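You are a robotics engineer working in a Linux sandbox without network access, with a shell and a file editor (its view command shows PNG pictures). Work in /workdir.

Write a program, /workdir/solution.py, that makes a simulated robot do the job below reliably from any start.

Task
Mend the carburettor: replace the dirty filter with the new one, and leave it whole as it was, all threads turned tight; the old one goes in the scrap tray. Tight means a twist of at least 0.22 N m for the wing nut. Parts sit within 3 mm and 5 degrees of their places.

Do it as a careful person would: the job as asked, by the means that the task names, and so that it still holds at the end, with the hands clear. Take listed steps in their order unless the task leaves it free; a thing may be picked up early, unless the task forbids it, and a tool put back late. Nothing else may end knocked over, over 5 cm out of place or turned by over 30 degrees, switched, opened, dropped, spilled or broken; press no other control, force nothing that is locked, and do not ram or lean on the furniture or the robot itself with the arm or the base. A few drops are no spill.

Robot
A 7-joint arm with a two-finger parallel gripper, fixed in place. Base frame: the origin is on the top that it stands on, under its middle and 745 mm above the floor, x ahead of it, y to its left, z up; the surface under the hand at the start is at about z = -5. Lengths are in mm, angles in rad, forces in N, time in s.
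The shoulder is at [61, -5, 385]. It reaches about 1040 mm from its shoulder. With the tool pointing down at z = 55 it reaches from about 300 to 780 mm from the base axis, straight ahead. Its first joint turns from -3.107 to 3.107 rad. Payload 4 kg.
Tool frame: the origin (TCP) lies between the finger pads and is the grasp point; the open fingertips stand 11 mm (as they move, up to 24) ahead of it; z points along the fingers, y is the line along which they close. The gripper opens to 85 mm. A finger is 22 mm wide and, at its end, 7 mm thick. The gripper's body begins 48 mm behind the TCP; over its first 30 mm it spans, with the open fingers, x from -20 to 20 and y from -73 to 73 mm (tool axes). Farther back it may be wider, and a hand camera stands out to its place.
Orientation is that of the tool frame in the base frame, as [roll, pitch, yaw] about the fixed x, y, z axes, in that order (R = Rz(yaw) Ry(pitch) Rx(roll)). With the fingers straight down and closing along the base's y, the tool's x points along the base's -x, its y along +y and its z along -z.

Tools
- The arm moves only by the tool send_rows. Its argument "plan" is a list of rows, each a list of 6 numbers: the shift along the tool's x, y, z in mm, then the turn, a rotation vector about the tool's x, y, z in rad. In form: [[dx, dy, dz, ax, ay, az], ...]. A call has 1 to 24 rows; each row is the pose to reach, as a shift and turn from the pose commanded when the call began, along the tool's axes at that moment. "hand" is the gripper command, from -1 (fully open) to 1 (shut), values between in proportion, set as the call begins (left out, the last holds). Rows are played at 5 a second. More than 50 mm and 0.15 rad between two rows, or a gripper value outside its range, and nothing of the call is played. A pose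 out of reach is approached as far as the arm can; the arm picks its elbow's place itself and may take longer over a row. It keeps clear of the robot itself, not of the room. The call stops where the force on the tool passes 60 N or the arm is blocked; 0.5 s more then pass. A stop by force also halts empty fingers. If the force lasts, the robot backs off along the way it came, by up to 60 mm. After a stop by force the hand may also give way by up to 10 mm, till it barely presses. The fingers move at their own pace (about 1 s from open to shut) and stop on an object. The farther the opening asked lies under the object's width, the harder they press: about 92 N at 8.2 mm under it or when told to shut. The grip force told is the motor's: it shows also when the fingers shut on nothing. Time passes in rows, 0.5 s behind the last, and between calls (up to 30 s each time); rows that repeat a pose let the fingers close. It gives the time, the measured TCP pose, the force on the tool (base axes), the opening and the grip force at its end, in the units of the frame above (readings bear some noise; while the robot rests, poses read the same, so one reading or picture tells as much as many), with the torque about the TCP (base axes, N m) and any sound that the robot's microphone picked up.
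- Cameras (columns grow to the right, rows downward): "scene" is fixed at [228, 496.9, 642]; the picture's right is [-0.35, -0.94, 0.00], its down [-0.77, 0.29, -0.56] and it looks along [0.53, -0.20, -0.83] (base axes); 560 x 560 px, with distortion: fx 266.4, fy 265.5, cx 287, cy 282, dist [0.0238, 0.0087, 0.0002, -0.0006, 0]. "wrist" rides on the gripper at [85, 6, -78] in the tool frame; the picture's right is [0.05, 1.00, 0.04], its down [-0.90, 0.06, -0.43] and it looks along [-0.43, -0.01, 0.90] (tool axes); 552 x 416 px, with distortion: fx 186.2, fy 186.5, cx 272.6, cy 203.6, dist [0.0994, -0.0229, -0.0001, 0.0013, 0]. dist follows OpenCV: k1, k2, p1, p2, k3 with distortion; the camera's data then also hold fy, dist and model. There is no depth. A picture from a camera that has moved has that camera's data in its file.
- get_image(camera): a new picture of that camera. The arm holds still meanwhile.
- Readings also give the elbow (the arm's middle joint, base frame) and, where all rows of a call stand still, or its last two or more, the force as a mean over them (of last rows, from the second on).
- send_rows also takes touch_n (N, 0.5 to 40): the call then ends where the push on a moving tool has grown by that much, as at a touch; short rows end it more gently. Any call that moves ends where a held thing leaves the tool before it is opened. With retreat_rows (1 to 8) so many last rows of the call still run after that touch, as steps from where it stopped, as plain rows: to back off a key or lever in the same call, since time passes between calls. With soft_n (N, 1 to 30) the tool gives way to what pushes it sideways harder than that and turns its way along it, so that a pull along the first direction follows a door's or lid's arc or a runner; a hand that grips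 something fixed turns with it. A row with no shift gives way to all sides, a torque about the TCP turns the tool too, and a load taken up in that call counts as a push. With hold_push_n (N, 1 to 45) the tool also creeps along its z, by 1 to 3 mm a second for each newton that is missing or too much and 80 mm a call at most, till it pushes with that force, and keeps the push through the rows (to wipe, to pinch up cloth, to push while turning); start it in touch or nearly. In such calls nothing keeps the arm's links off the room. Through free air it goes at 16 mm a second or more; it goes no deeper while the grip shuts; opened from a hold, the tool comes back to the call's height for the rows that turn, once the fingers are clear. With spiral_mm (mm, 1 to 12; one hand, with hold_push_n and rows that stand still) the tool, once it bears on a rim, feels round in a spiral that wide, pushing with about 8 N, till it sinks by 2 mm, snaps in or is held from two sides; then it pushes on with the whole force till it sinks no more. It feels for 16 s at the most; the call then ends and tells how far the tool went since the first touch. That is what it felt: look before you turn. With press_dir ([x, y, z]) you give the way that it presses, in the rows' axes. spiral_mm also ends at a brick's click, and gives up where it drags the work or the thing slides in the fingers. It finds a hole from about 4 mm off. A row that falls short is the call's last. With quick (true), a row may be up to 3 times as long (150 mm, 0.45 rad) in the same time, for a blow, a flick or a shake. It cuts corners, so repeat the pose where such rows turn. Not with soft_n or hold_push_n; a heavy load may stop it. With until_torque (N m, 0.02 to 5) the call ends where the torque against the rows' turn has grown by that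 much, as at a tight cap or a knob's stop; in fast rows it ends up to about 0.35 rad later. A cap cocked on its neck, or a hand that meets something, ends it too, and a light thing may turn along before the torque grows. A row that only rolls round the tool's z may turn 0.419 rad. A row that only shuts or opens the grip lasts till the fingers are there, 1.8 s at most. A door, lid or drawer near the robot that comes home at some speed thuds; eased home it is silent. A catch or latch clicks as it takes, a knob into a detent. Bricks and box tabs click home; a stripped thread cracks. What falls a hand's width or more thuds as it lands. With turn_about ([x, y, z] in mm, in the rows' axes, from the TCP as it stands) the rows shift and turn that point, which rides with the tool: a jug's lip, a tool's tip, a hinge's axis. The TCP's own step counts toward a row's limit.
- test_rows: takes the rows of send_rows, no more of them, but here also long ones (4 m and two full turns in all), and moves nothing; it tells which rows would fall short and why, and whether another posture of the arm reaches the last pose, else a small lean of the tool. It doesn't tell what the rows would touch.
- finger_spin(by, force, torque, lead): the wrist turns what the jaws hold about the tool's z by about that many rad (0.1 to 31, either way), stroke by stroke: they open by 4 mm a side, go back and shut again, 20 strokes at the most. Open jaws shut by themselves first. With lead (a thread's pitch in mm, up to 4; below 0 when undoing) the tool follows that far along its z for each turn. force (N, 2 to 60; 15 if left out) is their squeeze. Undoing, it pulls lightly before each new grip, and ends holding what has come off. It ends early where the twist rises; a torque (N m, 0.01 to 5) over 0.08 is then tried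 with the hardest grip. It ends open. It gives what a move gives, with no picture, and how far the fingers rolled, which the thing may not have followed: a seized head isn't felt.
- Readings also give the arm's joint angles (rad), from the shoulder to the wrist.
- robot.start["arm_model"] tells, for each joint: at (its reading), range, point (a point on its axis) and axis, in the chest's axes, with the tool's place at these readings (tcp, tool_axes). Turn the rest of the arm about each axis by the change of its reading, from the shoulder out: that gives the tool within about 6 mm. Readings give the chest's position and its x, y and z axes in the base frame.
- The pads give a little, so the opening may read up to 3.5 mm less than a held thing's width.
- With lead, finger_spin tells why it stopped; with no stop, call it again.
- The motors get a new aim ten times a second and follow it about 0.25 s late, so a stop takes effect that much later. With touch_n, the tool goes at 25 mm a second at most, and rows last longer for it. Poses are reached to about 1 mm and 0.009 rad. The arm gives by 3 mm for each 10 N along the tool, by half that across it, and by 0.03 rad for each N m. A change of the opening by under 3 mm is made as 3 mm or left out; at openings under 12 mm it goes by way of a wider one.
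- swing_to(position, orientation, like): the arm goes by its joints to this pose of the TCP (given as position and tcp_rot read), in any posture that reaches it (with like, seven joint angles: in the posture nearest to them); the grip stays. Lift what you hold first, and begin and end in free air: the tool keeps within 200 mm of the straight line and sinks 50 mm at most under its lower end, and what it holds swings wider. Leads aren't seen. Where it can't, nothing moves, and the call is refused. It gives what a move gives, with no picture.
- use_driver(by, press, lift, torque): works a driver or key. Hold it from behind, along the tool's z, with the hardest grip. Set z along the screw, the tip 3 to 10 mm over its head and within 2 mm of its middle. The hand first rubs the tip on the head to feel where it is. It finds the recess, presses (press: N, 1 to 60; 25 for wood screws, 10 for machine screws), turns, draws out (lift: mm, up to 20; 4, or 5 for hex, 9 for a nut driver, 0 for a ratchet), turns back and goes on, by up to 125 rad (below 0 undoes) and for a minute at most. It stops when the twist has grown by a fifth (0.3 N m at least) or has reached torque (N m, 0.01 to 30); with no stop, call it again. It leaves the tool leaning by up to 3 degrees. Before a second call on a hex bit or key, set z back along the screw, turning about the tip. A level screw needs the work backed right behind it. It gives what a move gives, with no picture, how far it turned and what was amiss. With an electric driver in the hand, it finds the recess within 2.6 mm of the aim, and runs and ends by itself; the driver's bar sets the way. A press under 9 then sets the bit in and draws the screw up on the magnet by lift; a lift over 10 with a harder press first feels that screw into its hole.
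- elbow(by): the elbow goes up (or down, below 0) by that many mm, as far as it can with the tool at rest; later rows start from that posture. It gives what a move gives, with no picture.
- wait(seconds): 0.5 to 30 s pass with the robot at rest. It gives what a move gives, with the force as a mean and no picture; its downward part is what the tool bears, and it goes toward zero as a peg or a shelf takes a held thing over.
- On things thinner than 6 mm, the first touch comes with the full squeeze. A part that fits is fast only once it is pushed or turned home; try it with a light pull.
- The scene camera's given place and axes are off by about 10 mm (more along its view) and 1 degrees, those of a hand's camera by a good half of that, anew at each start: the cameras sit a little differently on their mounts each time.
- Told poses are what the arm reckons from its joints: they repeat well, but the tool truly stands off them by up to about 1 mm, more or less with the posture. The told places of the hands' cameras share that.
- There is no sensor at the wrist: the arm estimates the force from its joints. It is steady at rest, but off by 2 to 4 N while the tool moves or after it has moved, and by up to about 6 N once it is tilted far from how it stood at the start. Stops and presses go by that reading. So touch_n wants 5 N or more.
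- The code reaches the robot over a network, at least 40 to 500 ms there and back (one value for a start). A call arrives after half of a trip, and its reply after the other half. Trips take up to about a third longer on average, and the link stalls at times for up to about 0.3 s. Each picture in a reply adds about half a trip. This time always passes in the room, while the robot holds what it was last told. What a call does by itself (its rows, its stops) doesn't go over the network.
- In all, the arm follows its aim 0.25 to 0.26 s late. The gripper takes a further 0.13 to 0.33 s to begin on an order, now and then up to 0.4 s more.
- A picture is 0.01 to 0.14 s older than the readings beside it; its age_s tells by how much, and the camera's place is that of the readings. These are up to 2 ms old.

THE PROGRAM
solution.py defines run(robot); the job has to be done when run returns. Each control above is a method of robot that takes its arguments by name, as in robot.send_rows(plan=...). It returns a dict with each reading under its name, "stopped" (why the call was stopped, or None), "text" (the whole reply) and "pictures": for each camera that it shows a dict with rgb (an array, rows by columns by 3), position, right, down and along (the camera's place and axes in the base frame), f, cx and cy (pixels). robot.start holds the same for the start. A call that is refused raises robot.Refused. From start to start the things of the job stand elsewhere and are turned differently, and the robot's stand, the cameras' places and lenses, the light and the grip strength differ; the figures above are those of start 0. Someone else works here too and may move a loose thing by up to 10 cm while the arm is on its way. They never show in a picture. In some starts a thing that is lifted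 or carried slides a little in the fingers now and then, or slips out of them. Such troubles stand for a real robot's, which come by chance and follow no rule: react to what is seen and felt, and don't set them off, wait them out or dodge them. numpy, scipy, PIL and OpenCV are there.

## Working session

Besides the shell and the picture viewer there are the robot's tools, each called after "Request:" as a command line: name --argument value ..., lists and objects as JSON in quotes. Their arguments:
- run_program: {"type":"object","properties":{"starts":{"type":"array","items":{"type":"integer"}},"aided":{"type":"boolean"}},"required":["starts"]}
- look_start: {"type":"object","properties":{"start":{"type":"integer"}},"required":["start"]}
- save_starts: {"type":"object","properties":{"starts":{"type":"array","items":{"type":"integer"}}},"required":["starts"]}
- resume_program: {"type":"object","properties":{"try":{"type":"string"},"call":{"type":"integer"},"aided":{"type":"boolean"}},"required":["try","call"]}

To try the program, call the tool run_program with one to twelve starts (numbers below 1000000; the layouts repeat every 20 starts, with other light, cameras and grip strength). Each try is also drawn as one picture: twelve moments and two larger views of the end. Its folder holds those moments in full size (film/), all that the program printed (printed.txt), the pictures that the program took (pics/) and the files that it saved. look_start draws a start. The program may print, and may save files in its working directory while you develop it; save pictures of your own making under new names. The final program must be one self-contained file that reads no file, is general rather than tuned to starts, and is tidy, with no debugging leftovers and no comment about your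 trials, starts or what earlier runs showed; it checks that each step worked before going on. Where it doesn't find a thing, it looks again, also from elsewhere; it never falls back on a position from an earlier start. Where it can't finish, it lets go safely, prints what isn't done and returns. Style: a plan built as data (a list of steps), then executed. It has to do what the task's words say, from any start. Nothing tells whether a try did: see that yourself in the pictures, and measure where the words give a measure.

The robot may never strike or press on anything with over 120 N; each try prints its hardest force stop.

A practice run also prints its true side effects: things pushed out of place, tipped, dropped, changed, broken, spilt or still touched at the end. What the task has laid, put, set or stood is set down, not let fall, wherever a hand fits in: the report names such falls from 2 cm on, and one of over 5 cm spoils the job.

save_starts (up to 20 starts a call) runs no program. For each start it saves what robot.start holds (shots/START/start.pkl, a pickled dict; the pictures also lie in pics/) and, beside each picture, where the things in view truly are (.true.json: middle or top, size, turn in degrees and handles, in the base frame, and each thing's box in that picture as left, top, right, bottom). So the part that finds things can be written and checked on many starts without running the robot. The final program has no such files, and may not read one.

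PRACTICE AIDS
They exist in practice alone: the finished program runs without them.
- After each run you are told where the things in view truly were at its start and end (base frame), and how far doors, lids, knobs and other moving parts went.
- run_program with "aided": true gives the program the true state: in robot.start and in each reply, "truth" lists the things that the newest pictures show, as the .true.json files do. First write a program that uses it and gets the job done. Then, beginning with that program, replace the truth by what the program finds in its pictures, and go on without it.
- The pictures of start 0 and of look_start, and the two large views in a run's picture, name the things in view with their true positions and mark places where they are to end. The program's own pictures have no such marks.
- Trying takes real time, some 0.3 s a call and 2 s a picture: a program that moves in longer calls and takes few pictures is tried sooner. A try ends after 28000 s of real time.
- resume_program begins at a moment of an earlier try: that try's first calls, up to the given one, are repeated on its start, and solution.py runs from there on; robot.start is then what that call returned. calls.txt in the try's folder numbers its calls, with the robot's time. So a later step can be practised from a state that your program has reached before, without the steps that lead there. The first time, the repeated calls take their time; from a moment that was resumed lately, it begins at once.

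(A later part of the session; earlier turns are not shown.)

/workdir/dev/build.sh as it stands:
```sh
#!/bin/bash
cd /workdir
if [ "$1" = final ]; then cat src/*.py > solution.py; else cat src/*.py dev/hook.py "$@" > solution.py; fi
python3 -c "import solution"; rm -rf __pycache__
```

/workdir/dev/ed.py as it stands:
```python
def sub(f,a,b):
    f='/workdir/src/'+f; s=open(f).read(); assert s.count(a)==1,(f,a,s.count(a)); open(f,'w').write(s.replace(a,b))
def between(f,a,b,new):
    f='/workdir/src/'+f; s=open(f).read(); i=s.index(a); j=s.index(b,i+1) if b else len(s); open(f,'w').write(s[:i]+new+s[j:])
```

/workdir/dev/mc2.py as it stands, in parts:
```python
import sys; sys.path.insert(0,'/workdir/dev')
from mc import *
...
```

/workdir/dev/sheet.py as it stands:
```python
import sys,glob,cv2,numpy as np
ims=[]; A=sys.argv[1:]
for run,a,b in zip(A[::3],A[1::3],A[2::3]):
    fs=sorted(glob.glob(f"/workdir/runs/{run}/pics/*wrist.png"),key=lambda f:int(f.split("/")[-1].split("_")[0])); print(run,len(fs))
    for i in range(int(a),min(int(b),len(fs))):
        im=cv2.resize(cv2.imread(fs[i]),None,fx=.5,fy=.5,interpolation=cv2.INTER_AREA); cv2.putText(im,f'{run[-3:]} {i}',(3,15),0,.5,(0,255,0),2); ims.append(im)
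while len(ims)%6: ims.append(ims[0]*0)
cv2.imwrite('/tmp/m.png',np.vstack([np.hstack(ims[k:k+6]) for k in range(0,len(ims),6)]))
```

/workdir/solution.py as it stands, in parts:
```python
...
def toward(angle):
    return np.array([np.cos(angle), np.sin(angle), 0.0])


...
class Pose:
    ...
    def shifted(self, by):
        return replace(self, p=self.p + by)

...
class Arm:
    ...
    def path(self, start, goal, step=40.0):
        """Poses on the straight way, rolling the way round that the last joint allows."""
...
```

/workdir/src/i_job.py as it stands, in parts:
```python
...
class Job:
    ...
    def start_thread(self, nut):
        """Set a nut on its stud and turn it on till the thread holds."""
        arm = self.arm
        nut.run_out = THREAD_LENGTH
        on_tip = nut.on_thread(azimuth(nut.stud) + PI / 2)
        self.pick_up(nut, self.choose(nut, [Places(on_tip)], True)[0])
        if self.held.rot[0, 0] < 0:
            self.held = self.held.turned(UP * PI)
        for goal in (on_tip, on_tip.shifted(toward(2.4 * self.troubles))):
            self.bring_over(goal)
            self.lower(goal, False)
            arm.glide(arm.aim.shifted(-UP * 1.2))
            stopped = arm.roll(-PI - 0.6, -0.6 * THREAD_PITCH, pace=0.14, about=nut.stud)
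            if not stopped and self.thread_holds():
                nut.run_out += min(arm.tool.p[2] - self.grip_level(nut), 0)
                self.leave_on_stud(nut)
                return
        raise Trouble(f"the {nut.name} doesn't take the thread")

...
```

```bash
cd /workdir && python3 - <<'E'
import sys; sys.path.insert(0,'/workdir/dev')
from ed import *
sub('i_job.py','''        for goal in (on_tip, on_tip.shifted(toward(2.4 * self.troubles))):
''','''        aside = toward(2.4 * self.troubles) * min(1 + 0.3 * self.troubles, 2.5)
        for goal in (on_tip, on_tip.shifted(aside)):
''')
E
dev/build.sh final && awk 'length>100' solution.py; grep -n "open(\|pickle\|truth\|stale" solution.py; diff /tmp/final_048.py solution.py; python3 -m pyflakes solution.py 2>&1 | head -3; cp solution.py /tmp/final_053.py; cp -r src /tmp/src_053
```

```text
10c10
< from itertools import chain, product
---
> from itertools import chain, filterfalse, product
860a861
> FULL_RED = 240.0
1000c1001
<         bright = np.median(colours[:, 0]) > bench.colour[0] * 1.07
---
>         bright = np.median(colours[:, 0]) > min(bench.colour[0] * 1.07, FULL_RED)
1508a1510,1512
>     def present_grip(self):
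>         return replace(self.grip, tool=ORIGIN.seen_from(self.held))
> 
1511c1515,1521
<         self.put_down(self.parking_place(replace(self.grip, tool=ORIGIN.seen_from(self.held))))
---
>         self.put_down(self.parking_place(self.present_grip()))
> 
>     def park_lid_on_seat(self):
>         """Where the bench doesn't take the lid, it waits on the carburettor."""
>         lid, seats = self.lid, [Places(self.seat)]
>         if self.load is lid and self.scene.best_place(lid, self.present_grip(), seats)[1]:
>             self.put_down(self.seat, snug=True)
1533c1543,1544
<         for way in (self.park_load, self.park_by_touch, self.park_on_the_spot):
---
>         ways = (self.park_load, self.park_lid_on_seat, self.park_by_touch, self.park_on_the_spot)
>         for way in ways:
1624c1635,1636
<         for goal in (on_tip, on_tip.shifted(toward(2.4 * self.troubles))):
---
>         aside = toward(2.4 * self.troubles) * min(1 + 0.3 * self.troubles, 2.5)
>         for goal in (on_tip, on_tip.shifted(aside)):
1777a1790,1796
>     def look_around(self):
>         """See where the tray and the new filter are now, for someone may have moved them."""
>         with suppress(Trouble):
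>             self.look_at_tray()
>         with suppress(Trouble):
>             self.locate(self.new)
> 
1779,1782c1798,1803
<         """Keep places for the lid and the nuts; the new filter gives way if there are no others."""
<         scene, parts = self.scene, [self.lid, *self.nuts]
<         cleared = Scene(scene.bench, scene.plate, [t for t in scene.things if t is not self.new])
<         for plan, order in product((scene, cleared), (parts, parts[::-1])):
---
>         """Keep places for what is yet to come off; loose parts give way if there are no others."""
>         scene = self.scene
>         parts = [self.lid, *(nut for nut in self.nuts if nut.at_stud(nut.pose))]
>         loose = [part for part in (*self.nuts, self.new) if part not in parts]
>         cleared = Scene(scene.bench, scene.plate, [t for t in scene.things if t not in loose])
>         for (plan, movers), order in product(((scene, []), (cleared, loose)), (parts, parts[::-1])):
1785,1787c1806,1808
<                 if plan is cleared:
<                     self.locate(self.new)
<                     self.lay_aside(self.new)
---
>                 for part in filterfalse(self.is_aside, movers):
>                     self.locate(part)
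>                     self.lay_aside(part)
1806a1828
>         self.look_around()
1808a1831
>             self.make_room()
1815c1838
<         self.scene.reserved = []
---
>         self.look_around()
1816a1840,1842
>         if agree(self.lid.pose, self.seat, 20.0, 20.0, PI):
>             self.make_room()
>         self.scene.reserved = []
1895d1920
<     ("make room for the parts", Job.make_room),
python3.13: No module named pyflakes
```

Request:
run_program --starts '[160,161,163,165,167,168,169,170,171,172,173,174]'

```text
start 160: the program ran to its end; ended at 1337 s after 545 calls; force stops 0; side effects: none; picture: runs/053_start160/film.png
truly, at the start (base frame, mm): new filter middle [766.0, 82.0, 16.0], turned -100.0 degrees; air cleaner lid middle [580.0, 251.0, 116.0], turned 130.0 degrees; wing nut middle [617.0, 207.0, 122.0], turned 25.0 degrees; wing nut middle [542.0, 295.0, 122.0], turned 130.0 degrees; dirty filter middle [580.0, 251.0, 88.0], turned 130.0 degrees; scrap tray top [430.0, 445.0, -1.0], turned 113.0 degrees; scrap tray middle [430.0, 445.0, 10.0], turned 113.0 degrees; carburettor leaflet middle [285.0, 111.0, 127.0], turned 128.0 degrees
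truly, at the end (base frame, mm): new filter middle [580.0, 251.0, 88.0], turned 130.0 degrees; air cleaner lid middle [580.0, 251.0, 116.0], turned 130.0 degrees; wing nut middle [617.0, 207.0, 122.0], turned 84.0 degrees; wing nut middle [542.0, 295.0, 122.0], turned 97.0 degrees; dirty filter middle [438.0, 439.0, 20.0], turned -67.0 degrees; scrap tray top [430.0, 445.0, -1.0], turned 113.0 degrees; carburettor leaflet middle [285.0, 111.0, 127.0], turned 128.0 degrees; scrap tray middle [430.0, 445.0, 10.0], turned 113.0 degrees
truly, parts that move: blue kit box inner wall turns from 90 (shut) to 0 (open) degrees: -0 at the start, -0 to -0 on the way, -0 at the end; blue kit box left front ear turns from 90 (shut) to 0 (open) degrees: -0 at the start, -0 to -0 on the way, -0 at the end; blue kit box front wall turns from 90 (shut) to 0 (open) degrees: -0 at the start, -0 to -0 on the way, -0 at the end; blue kit box wall top turns from 90 (shut) to 0 (open) degrees: -0 at the start, -0 to -0 on the way, -0 at the end
The filter is replaced and both wing nuts are tight.

start 161: the program ran to its end; ended at 1148 s after 465 calls; force stops 0; side effects: none; picture: runs/053_start161/film.png
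truly, at the start (base frame, mm): new filter middle [526.0, -394.0, 15.0], turned -121.0 degrees; air cleaner lid middle [585.0, -231.0, 114.0], turned 92.0 degrees; wing nut middle [587.0, -288.0, 120.0], turned 92.0 degrees; wing nut middle [582.0, -174.0, 121.0], turned -126.0 degrees; dirty filter middle [585.0, -231.0, 86.0], turned 92.0 degrees; scrap tray top [576.0, 35.0, -2.0], turned 96.0 degrees; scrap tray middle [576.0, 35.0, 10.0], turned 96.0 degrees; carburettor leaflet middle [273.0, -138.0, 127.0], turned 90.0 degrees
truly, at the end (base frame, mm): new filter middle [585.0, -231.0, 86.0], turned 93.0 degrees; air cleaner lid middle [585.0, -231.0, 114.0], turned 92.0 degrees; wing nut middle [587.0, -288.0, 120.0], turned 5.0 degrees; wing nut middle [582.0, -174.0, 120.0], turned -153.0 degrees; dirty filter middle [582.0, 38.0, 20.0], turned -84.0 degrees; scrap tray top [576.0, 35.0, -2.0], turned 96.0 degrees; carburettor leaflet middle [273.0, -138.0, 127.0], turned 90.0 degrees; scrap tray middle [576.0, 35.0, 10.0], turned 96.0 degrees
truly, parts that move: blue kit box left front ear turns from 90 (shut) to 0 (open) degrees: -0 at the start, -0 to -0 on the way, -0 at the end; blue kit box left side turns from 90 (shut) to 0 (open) degrees: 0 at the start, 0 to 0 on the way, 0 at the end; blue kit box left back ear turns from 90 (shut) to 0 (open) degrees: 0 at the start, 0 to 0 on the way, 0 at the end
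The filter is replaced and both wing nuts are tight.

start 163: the program ran to its end; ended at 1164 s after 539 calls; force stops 0; side effects: none; picture: runs/053_start163/film.png
truly, at the start (base frame, mm): new filter middle [585.0, -377.0, 13.0], turned -68.0 degrees; air cleaner lid middle [590.0, -204.0, 110.0], turned 96.0 degrees; wing nut middle [595.0, -260.0, 116.0], turned -111.0 degrees; wing nut middle [584.0, -148.0, 116.0], turned 96.0 degrees; dirty filter middle [590.0, -204.0, 82.0], turned 96.0 degrees; scrap tray top [560.0, 54.0, -4.0], turned 105.0 degrees; carburettor leaflet middle [264.0, -92.0, 125.0], turned 92.0 degrees; kit box leaflet middle [369.0, -609.0, 125.0], turned -84.0 degrees
truly, at the end (base frame, mm): new filter middle [590.0, -203.0, 82.0], turned 96.0 degrees; air cleaner lid middle [590.0, -203.0, 110.0], turned 96.0 degrees; wing nut middle [595.0, -260.0, 116.0], turned -151.0 degrees; wing nut middle [584.0, -148.0, 116.0], turned -172.0 degrees; dirty filter middle [564.0, 51.0, 17.0], turned -75.0 degrees; scrap tray top [560.0, 54.0, -4.0], turned 105.0 degrees; carburettor leaflet middle [264.0, -92.0, 125.0], turned 92.0 degrees; scrap tray middle [560.0, 54.0, 6.0], turned 105.0 degrees
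truly, parts that move: blue kit box left side turns from 90 (shut) to 0 (open) degrees: 0 at the start, 0 to 0 on the way, 0 at the end; blue kit box left front ear turns from 90 (shut) to 0 (open) degrees: -0 at the start, -0 to -0 on the way, -0 at the end; blue kit box left back ear turns from 90 (shut) to 0 (open) degrees: 0 at the start, 0 to 0 on the way, 0 at the end
The filter is replaced and both wing nuts are tight.

start 165: the program ran to its end; ended at 1109 s after 488 calls; force stops 0; side effects: none; picture: runs/053_start165/film.png
truly, at the start (base frame, mm): new filter middle [616.0, -438.0, 17.0], turned -16.0 degrees; air cleaner lid middle [570.0, -283.0, 120.0], turned 89.0 degrees; wing nut middle [568.0, -342.0, 127.0], turned 179.0 degrees; wing nut middle [571.0, -223.0, 126.0], turned 89.0 degrees; dirty filter middle [570.0, -283.0, 90.0], turned 89.0 degrees; scrap tray top [583.0, -17.0, -2.0], turned 80.0 degrees; carburettor leaflet middle [347.0, -190.0, 127.0], turned 80.0 degrees; scrap tray middle [583.0, -17.0, 10.0], turned 80.0 degrees
truly, at the end (base frame, mm): new filter middle [570.0, -282.0, 90.0], turned 89.0 degrees; air cleaner lid middle [570.0, -282.0, 120.0], turned 89.0 degrees; wing nut middle [568.0, -342.0, 126.0], turned 163.0 degrees; wing nut middle [571.0, -223.0, 126.0], turned 178.0 degrees; dirty filter middle [582.0, -19.0, 21.0], turned -100.0 degrees; scrap tray top [583.0, -17.0, -2.0], turned 80.0 degrees; carburettor leaflet middle [347.0, -190.0, 127.0], turned 80.0 degrees; scrap tray middle [583.0, -17.0, 10.0], turned 80.0 degrees
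truly, parts that move: blue kit box left front ear turns from 90 (shut) to 0 (open) degrees: -0 at the start, -0 to -0 on the way, -0 at the end; blue kit box left side turns from 90 (shut) to 0 (open) degrees: 0 at the start, 0 to 0 on the way, 0 at the end
The filter is replaced and both wing nuts are tight.

start 167: the program ran to its end; ended at 1172 s after 520 calls; force stops 0; side effects: none; picture: runs/053_start167/film.png
truly, at the start (base frame, mm): new filter middle [569.0, -423.0, 13.0], turned -44.0 degrees; air cleaner lid middle [568.0, -175.0, 112.0], turned 95.0 degrees; wing nut middle [573.0, -232.0, 117.0], turned 95.0 degrees; dirty filter middle [568.0, -175.0, 83.0], turned 95.0 degrees; scrap tray top [560.0, 59.0, -5.0], turned 91.0 degrees; kit box leaflet middle [343.0, -578.0, 124.0], turned -85.0 degrees; carburettor leaflet middle [276.0, -72.0, 124.0], turned 108.0 degrees; hub bearing middle [91.0, -334.0, 2.0], turned -140.0 degrees; blue kit box left front ear middle [105.0, -414.0, -7.0], turned to -0.0 degrees (shut 90.0, open 0.0); blue kit box left side middle [138.0, -516.0, -7.0], turned to 0.0 degrees (shut 90.0, open 0.0)
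truly, at the end (base frame, mm): new filter middle [568.0, -175.0, 83.0], turned 96.0 degrees; air cleaner lid middle [568.0, -175.0, 112.0], turned 95.0 degrees; wing nut middle [573.0, -232.0, 117.0], turned -133.0 degrees; wing nut middle [562.0, -118.0, 117.0], turned 47.0 degrees; dirty filter middle [556.0, 60.0, 17.0], turned 91.0 degrees; scrap tray top [560.0, 59.0, -5.0], turned 91.0 degrees; carburettor leaflet middle [276.0, -72.0, 124.0], turned 108.0 degrees; scrap tray middle [560.0, 59.0, 7.0], turned 91.0 degrees
truly, parts that move: blue kit box left front ear turns from 90 (shut) to 0 (open) degrees: -0 at the start, -0 to -0 on the way, -0 at the end; blue kit box left side turns from 90 (shut) to 0 (open) degrees: 0 at the start, 0 to 0 on the way, 0 at the end; blue kit box left back ear turns from 90 (shut) to 0 (open) degrees: 0 at the start, 0 to 0 on the way, 0 at the end; blue kit box left lid wing turns from 90 (shut) to 0 (open) degrees: 0 at the start, 0 to 0 on the way, 0 at the end
The filter is replaced and both wing nuts are tight.

start 168: the program ran to its end; ended at 1097 s after 475 calls; force stops 0; side effects: none; picture: runs/053_start168/film.png
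truly, at the start (base frame, mm): new filter middle [702.0, -229.0, 21.0], turned -155.0 degrees; air cleaner lid middle [621.0, -86.0, 122.0], turned 95.0 degrees; wing nut middle [626.0, -144.0, 129.0], turned 60.0 degrees; wing nut middle [616.0, -27.0, 128.0], turned 6.0 degrees; dirty filter middle [621.0, -86.0, 93.0], turned 95.0 degrees; scrap tray top [611.0, 149.0, 4.0], turned 99.0 degrees; carburettor leaflet middle [310.0, -43.0, 132.0], turned 97.0 degrees
truly, at the end (base frame, mm): new filter middle [622.0, -85.0, 93.0], turned 95.0 degrees; air cleaner lid middle [622.0, -85.0, 122.0], turned 95.0 degrees; wing nut middle [626.0, -144.0, 128.0], turned 179.0 degrees; wing nut middle [616.0, -27.0, 128.0], turned 55.0 degrees; dirty filter middle [616.0, 149.0, 25.0], turned -81.0 degrees; scrap tray top [611.0, 149.0, 4.0], turned 99.0 degrees; carburettor leaflet middle [310.0, -43.0, 132.0], turned 97.0 degrees; scrap tray middle [611.0, 149.0, 15.0], turned 99.0 degrees
truly, parts that move: blue kit box left front ear turns from 90 (shut) to 0 (open) degrees: -0 at the start, -0 to -0 on the way, -0 at the end; blue kit box left side turns from 90 (shut) to 0 (open) degrees: 0 at the start, 0 to 0 on the way, 0 at the end; blue kit box inner wall turns from 90 (shut) to 0 (open) degrees: 0 at the start, 0 to 0 on the way, 0 at the end; blue kit box wall top turns from 90 (shut) to 0 (open) degrees: -0 at the start, -0 to -0 on the way, -0 at the end; blue kit box front wall turns from 90 (shut) to 0 (open) degrees: -0 at the start, -0 to -0 on the way, -0 at the end; blue kit box left back ear turns from 90 (shut) to 0 (open) degrees: 0 at the start, 0 to 0 on the way, 0 at the end
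The filter is replaced and both wing nuts are tight.

start 169: the program ran to its end; ended at 1122 s after 555 calls; force stops 0; side effects: none; picture: runs/053_start169/film.png
truly, at the start (base frame, mm): new filter middle [588.0, -425.0, 15.0], turned 102.0 degrees; air cleaner lid middle [571.0, -178.0, 116.0], turned 93.0 degrees; wing nut middle [573.0, -236.0, 123.0], turned 174.0 degrees; wing nut middle [568.0, -120.0, 121.0], turned -148.0 degrees; dirty filter middle [571.0, -178.0, 87.0], turned 92.0 degrees; scrap tray top [559.0, 60.0, -3.0], turned 101.0 degrees; kit box leaflet middle [326.0, -569.0, 125.0], turned -88.0 degrees; carburettor leaflet middle [290.0, -108.0, 125.0], turned 95.0 degrees; hub bearing middle [122.0, -330.0, 4.0], turned -44.0 degrees; blue kit box left front ear middle [110.0, -437.0, -6.0], turned to -0.0 degrees (shut 90.0, open 0.0)
truly, at the end (base frame, mm): new filter middle [571.0, -178.0, 87.0], turned -87.0 degrees; air cleaner lid middle [571.0, -178.0, 116.0], turned 93.0 degrees; wing nut middle [573.0, -236.0, 121.0], turned 180.0 degrees; wing nut middle [568.0, -120.0, 121.0], turned -170.0 degrees; dirty filter middle [562.0, 59.0, 19.0], turned -79.0 degrees; scrap tray top [559.0, 60.0, -3.0], turned 101.0 degrees; carburettor leaflet middle [290.0, -108.0, 125.0], turned 95.0 degrees; scrap tray middle [559.0, 60.0, 9.0], turned 101.0 degrees
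truly, parts that move: blue kit box left front ear turns from 90 (shut) to 0 (open) degrees: -0 at the start, -0 to -0 on the way, -0 at the end; blue kit box left side turns from 90 (shut) to 0 (open) degrees: 0 at the start, 0 to 0 on the way, 0 at the end; blue kit box left back ear turns from 90 (shut) to 0 (open) degrees: 0 at the start, 0 to 0 on the way, 0 at the end
The filter is replaced and both wing nuts are tight.

start 170: the program ran to its end; ended at 1301 s after 522 calls; force stops 0; side effects: none; picture: runs/053_start170/film.png
truly, at the start (base frame, mm): new filter middle [671.0, -323.0, 19.0], turned -76.0 degrees; air cleaner lid middle [646.0, -132.0, 121.0], turned 92.0 degrees; wing nut middle [648.0, -192.0, 127.0], turned -83.0 degrees; wing nut middle [644.0, -73.0, 126.0], turned 92.0 degrees; dirty filter middle [646.0, -132.0, 91.0], turned 92.0 degrees; scrap tray top [656.0, 137.0, 0.0], turned 91.0 degrees; scrap tray middle [656.0, 137.0, 11.0], turned 91.0 degrees
truly, at the end (base frame, mm): new filter middle [646.0, -132.0, 91.0], turned 92.0 degrees; air cleaner lid middle [645.0, -132.0, 121.0], turned 92.0 degrees; wing nut middle [648.0, -192.0, 126.0], turned 139.0 degrees; wing nut middle [644.0, -73.0, 126.0], turned 134.0 degrees; dirty filter middle [668.0, 137.0, 22.0], turned -89.0 degrees; scrap tray top [656.0, 137.0, 0.0], turned 91.0 degrees; carburettor leaflet middle [337.0, -70.0, 129.0], turned 88.0 degrees; scrap tray middle [656.0, 137.0, 11.0], turned 91.0 degrees
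truly, parts that move: blue kit box left front ear turns from 90 (shut) to 0 (open) degrees: -0 at the start, -0 to -0 on the way, -0 at the end; blue kit box inner wall turns from 90 (shut) to 0 (open) degrees: 0 at the start, 0 to 0 on the way, 0 at the end; blue kit box wall top turns from 90 (shut) to 0 (open) degrees: -0 at the start, -0 to -0 on the way, -0 at the end; blue kit box front wall turns from 90 (shut) to 0 (open) degrees: -0 at the start, -0 to -0 on the way, -0 at the end; blue kit box left side turns from 90 (shut) to 0 (open) degrees: 0 at the start, 0 to 0 on the way, 0 at the end
The filter is replaced and both wing nuts are tight.

start 171: the program ran to its end; ended at 1097 s after 496 calls; force stops 0; side effects: none; picture: runs/053_start171/film.png
truly, at the start (base frame, mm): new filter middle [534.0, -343.0, 19.0], turned 90.0 degrees; air cleaner lid middle [516.0, -155.0, 122.0], turned 96.0 degrees; wing nut middle [522.0, -215.0, 129.0], turned -126.0 degrees; wing nut middle [509.0, -96.0, 128.0], turned 96.0 degrees; dirty filter middle [516.0, -155.0, 93.0], turned 96.0 degrees; scrap tray top [519.0, 76.0, 0.0], turned 99.0 degrees; carburettor leaflet middle [259.0, -74.0, 129.0], turned 90.0 degrees; scrap tray middle [519.0, 76.0, 10.0], turned 99.0 degrees
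truly, at the end (base frame, mm): new filter middle [516.0, -155.0, 93.0], turned -84.0 degrees; air cleaner lid middle [516.0, -155.0, 122.0], turned 96.0 degrees; wing nut middle [522.0, -215.0, 128.0], turned -178.0 degrees; wing nut middle [509.0, -96.0, 128.0], turned 44.0 degrees; dirty filter middle [515.0, 80.0, 22.0], turned 99.0 degrees; scrap tray top [519.0, 76.0, 0.0], turned 99.0 degrees; carburettor leaflet middle [259.0, -74.0, 129.0], turned 90.0 degrees; scrap tray middle [519.0, 76.0, 10.0], turned 99.0 degrees
truly, parts that move: blue kit box left front ear turns from 90 (shut) to 0 (open) degrees: -0 at the start, -0 to -0 on the way, -0 at the end; blue kit box left side turns from 90 (shut) to 0 (open) degrees: 0 at the start, 0 to 0 on the way, 0 at the end; blue kit box inner wall turns from 90 (shut) to 0 (open) degrees: 0 at the start, 0 to 0 on the way, 0 at the end; blue kit box wall top turns from 90 (shut) to 0 (open) degrees: -0 at the start, -0 to -0 on the way, -0 at the end; blue kit box front wall turns from 90 (shut) to 0 (open) degrees: -0 at the start, -0 to -0 on the way, -0 at the end
screw the left wing nut tight: stopped in row 5: the held thing left the tool; the commanded pose is now the measured one
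The filter is replaced and both wing nuts are tight.

start 172: the program ran to its end; ended at 1406 s after 632 calls; force stops 0; side effects: none; picture: runs/053_start172/film.png
truly, at the start (base frame, mm): new filter middle [658.0, -344.0, 12.0], turned -52.0 degrees; air cleaner lid middle [597.0, -111.0, 114.0], turned 94.0 degrees; wing nut middle [601.0, -169.0, 119.0], turned 94.0 degrees; wing nut middle [593.0, -52.0, 119.0], turned 94.0 degrees; dirty filter middle [597.0, -111.0, 84.0], turned 94.0 degrees; scrap tray top [603.0, 116.0, -6.0], turned 99.0 degrees; kit box leaflet middle [365.0, -509.0, 123.0], turned -86.0 degrees
truly, at the end (base frame, mm): new filter middle [598.0, -110.0, 84.0], turned 94.0 degrees; air cleaner lid middle [598.0, -110.0, 114.0], turned 94.0 degrees; wing nut middle [601.0, -169.0, 119.0], turned -82.0 degrees; wing nut middle [593.0, -52.0, 119.0], turned 104.0 degrees; dirty filter middle [613.0, 116.0, 16.0], turned -81.0 degrees; scrap tray top [603.0, 116.0, -6.0], turned 99.0 degrees; carburettor leaflet middle [308.0, 29.0, 123.0], turned 90.0 degrees; scrap tray middle [603.0, 116.0, 6.0], turned 99.0 degrees
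truly, parts that move: blue kit box inner wall turns from 90 (shut) to 0 (open) degrees: -0 at the start, -0 to -0 on the way, -0 at the end; blue kit box wall top turns from 90 (shut) to 0 (open) degrees: -0 at the start, -0 to -0 on the way, -0 at the end; blue kit box left side turns from 90 (shut) to 0 (open) degrees: 0 at the start, 0 to 0 on the way, 0 at the end
put the lid back: the lid doesn't come up
screw the right wing nut tight: stopped in row 7: the held thing left the tool; the commanded pose is now the measured one
screw the right wing nut tight: stopped in row 8: the held thing left the tool; the commanded pose is now the measured one
screw the right wing nut tight: stopped in row 5: the held thing left the tool; the commanded pose is now the measured one
The filter is replaced and both wing nuts are tight.

start 173: the program ran to its end; ended at 1200 s after 503 calls; force stops 0; side effects: none; picture: runs/053_start173/film.png
truly, at the start (base frame, mm): new filter middle [672.0, -444.0, 16.0], turned 57.0 degrees; air cleaner lid middle [642.0, -209.0, 118.0], turned 96.0 degrees; wing nut middle [648.0, -268.0, 125.0], turned 143.0 degrees; wing nut middle [636.0, -150.0, 125.0], turned -140.0 degrees; dirty filter middle [642.0, -209.0, 89.0], turned 96.0 degrees; scrap tray top [638.0, 33.0, -2.0], turned 110.0 degrees; carburettor leaflet middle [385.0, -103.0, 126.0], turned 106.0 degrees; hub bearing middle [175.0, -369.0, 4.0], turned -28.0 degrees; dust cap middle [147.0, -249.0, 5.0], turned -62.0 degrees; kit box leaflet middle [419.0, -612.0, 126.0], turned -84.0 degrees; blue kit box inner wall middle [152.0, -454.0, -5.0], turned to -0.0 degrees (shut 90.0, open 0.0); grease pot middle [82.0, -312.0, 5.0], turned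 -79.0 degrees; blue kit box left front ear middle [234.0, -547.0, -5.0], turned to -0.0 degrees (shut 90.0, open 0.0); blue kit box wall top middle [142.0, -480.0, -5.0], turned to -0.0 degrees (shut 90.0, open 0.0); blue kit box front wall middle [131.0, -505.0, -5.0], turned to -0.0 degrees (shut 90.0, open 0.0)
truly, at the end (base frame, mm): new filter middle [642.0, -209.0, 89.0], turned -85.0 degrees; air cleaner lid middle [643.0, -210.0, 118.0], turned 95.0 degrees; wing nut middle [648.0, -268.0, 124.0], turned 106.0 degrees; wing nut middle [636.0, -150.0, 124.0], turned 99.0 degrees; dirty filter middle [642.0, 27.0, 20.0], turned 111.0 degrees; scrap tray top [638.0, 33.0, -2.0], turned 110.0 degrees; carburettor leaflet middle [385.0, -103.0, 126.0], turned 106.0 degrees; scrap tray middle [638.0, 33.0, 8.0], turned 110.0 degrees
truly, parts that move: blue kit box inner wall turns from 90 (shut) to 0 (open) degrees: -0 at the start, -0 to -0 on the way, -0 at the end; blue kit box left front ear turns from 90 (shut) to 0 (open) degrees: -0 at the start, -0 to -0 on the way, -0 at the end; blue kit box wall top turns from 90 (shut) to 0 (open) degrees: -0 at the start, -0 to -0 on the way, -0 at the end; blue kit box front wall turns from 90 (shut) to 0 (open) degrees: -0 at the start, -0 to -0 on the way, -0 at the end; blue kit box left side turns from 90 (shut) to 0 (open) degrees: 0 at the start, 0 to 0 on the way, 0 at the end
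The filter is replaced and both wing nuts are tight.

start 174: the program ran to its end; ended at 1497 s after 554 calls; force stops 0; side effects: none; picture: runs/053_start174/film.png
truly, at the start (base frame, mm): new filter middle [558.0, -402.0, 15.0], turned 11.0 degrees; air cleaner lid middle [579.0, -135.0, 116.0], turned 95.0 degrees; wing nut middle [583.0, -193.0, 121.0], turned 95.0 degrees; wing nut middle [574.0, -78.0, 122.0], turned 171.0 degrees; dirty filter middle [579.0, -135.0, 86.0], turned 95.0 degrees; scrap tray top [551.0, 121.0, -3.0], turned 96.0 degrees; kit box leaflet middle [350.0, -536.0, 126.0], turned -85.0 degrees
truly, at the end (base frame, mm): new filter middle [579.0, -135.0, 86.0], turned 95.0 degrees; air cleaner lid middle [580.0, -135.0, 116.0], turned 95.0 degrees; wing nut middle [583.0, -193.0, 121.0], turned 154.0 degrees; wing nut middle [574.0, -78.0, 121.0], turned 164.0 degrees; dirty filter middle [546.0, 128.0, 19.0], turned 96.0 degrees; scrap tray top [551.0, 121.0, -3.0], turned 96.0 degrees; carburettor leaflet middle [369.0, -5.0, 126.0], turned 103.0 degrees; scrap tray middle [551.0, 121.0, 7.0], turned 96.0 degrees
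truly, parts that move: blue kit box left front ear turns from 90 (shut) to 0 (open) degrees: -0 at the start, -0 to -0 on the way, -0 at the end; blue kit box left side turns from 90 (shut) to 0 (open) degrees: 0 at the start, 0 to 0 on the way, 0 at the end; blue kit box left back ear turns from 90 (shut) to 0 (open) degrees: 0 at the start, 0 to 0 on the way, 0 at the end
take off the left wing nut: stopped in row 16: the held thing left the tool; the commanded pose is now the measured one
take off the right wing nut: stopped in row 11: the held thing left the tool; the commanded pose is now the measured one
The filter is replaced and both wing nuts are tight.
```

```bash
cd /workdir && python3 dev/sheet.py 053_start172 54 78; cmp solution.py /tmp/final_053.py && cmp solution.py runs/053_start172/solution.py && echo same
```

```text
053_start172 94
same
```

View /tmp/m.png

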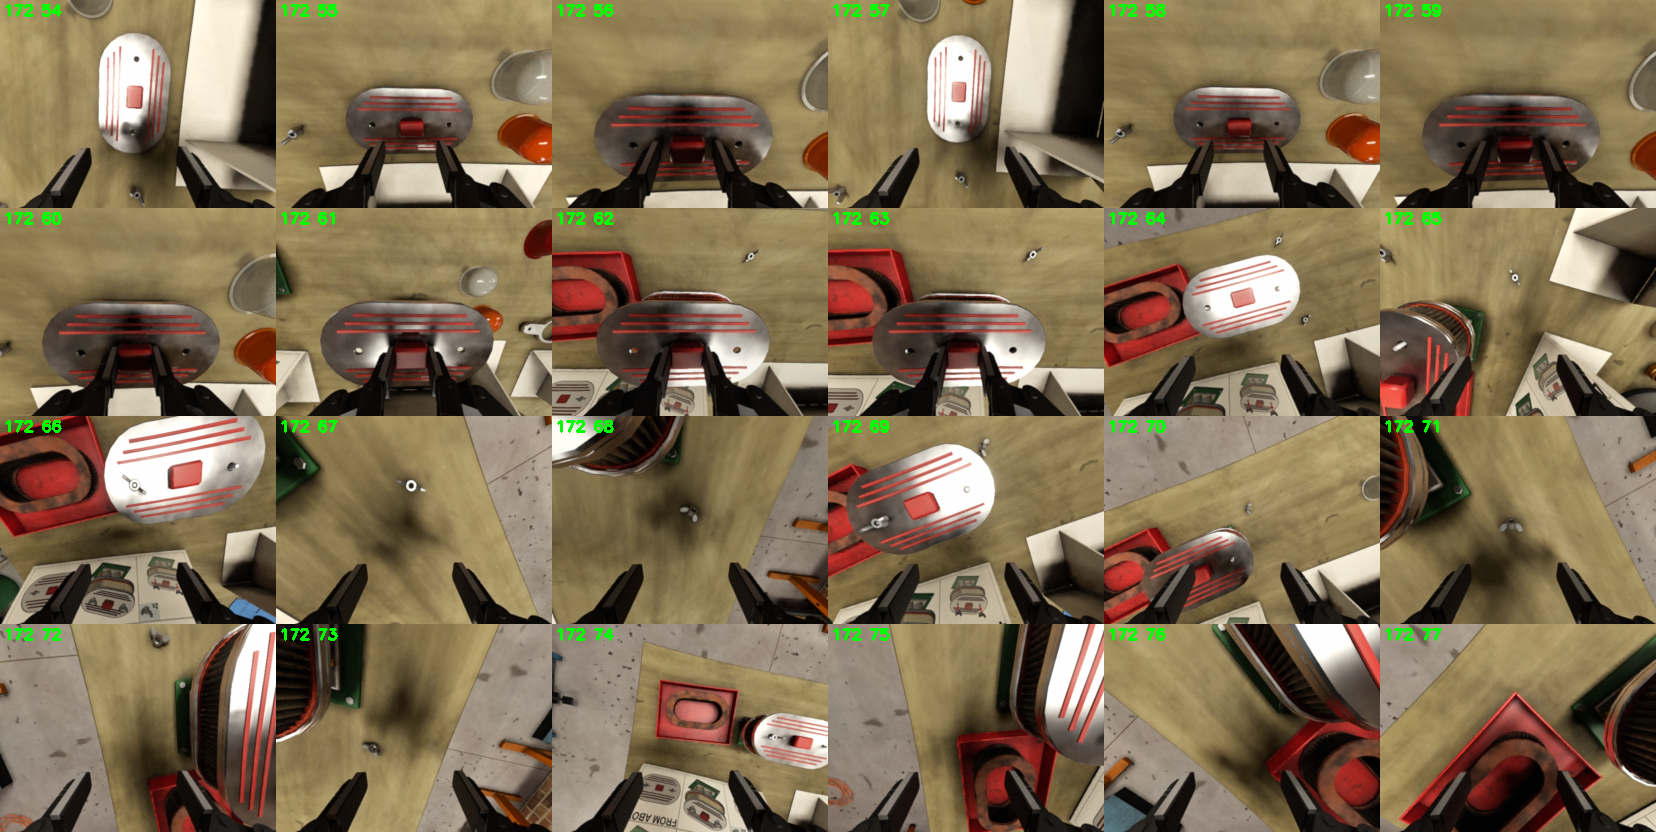

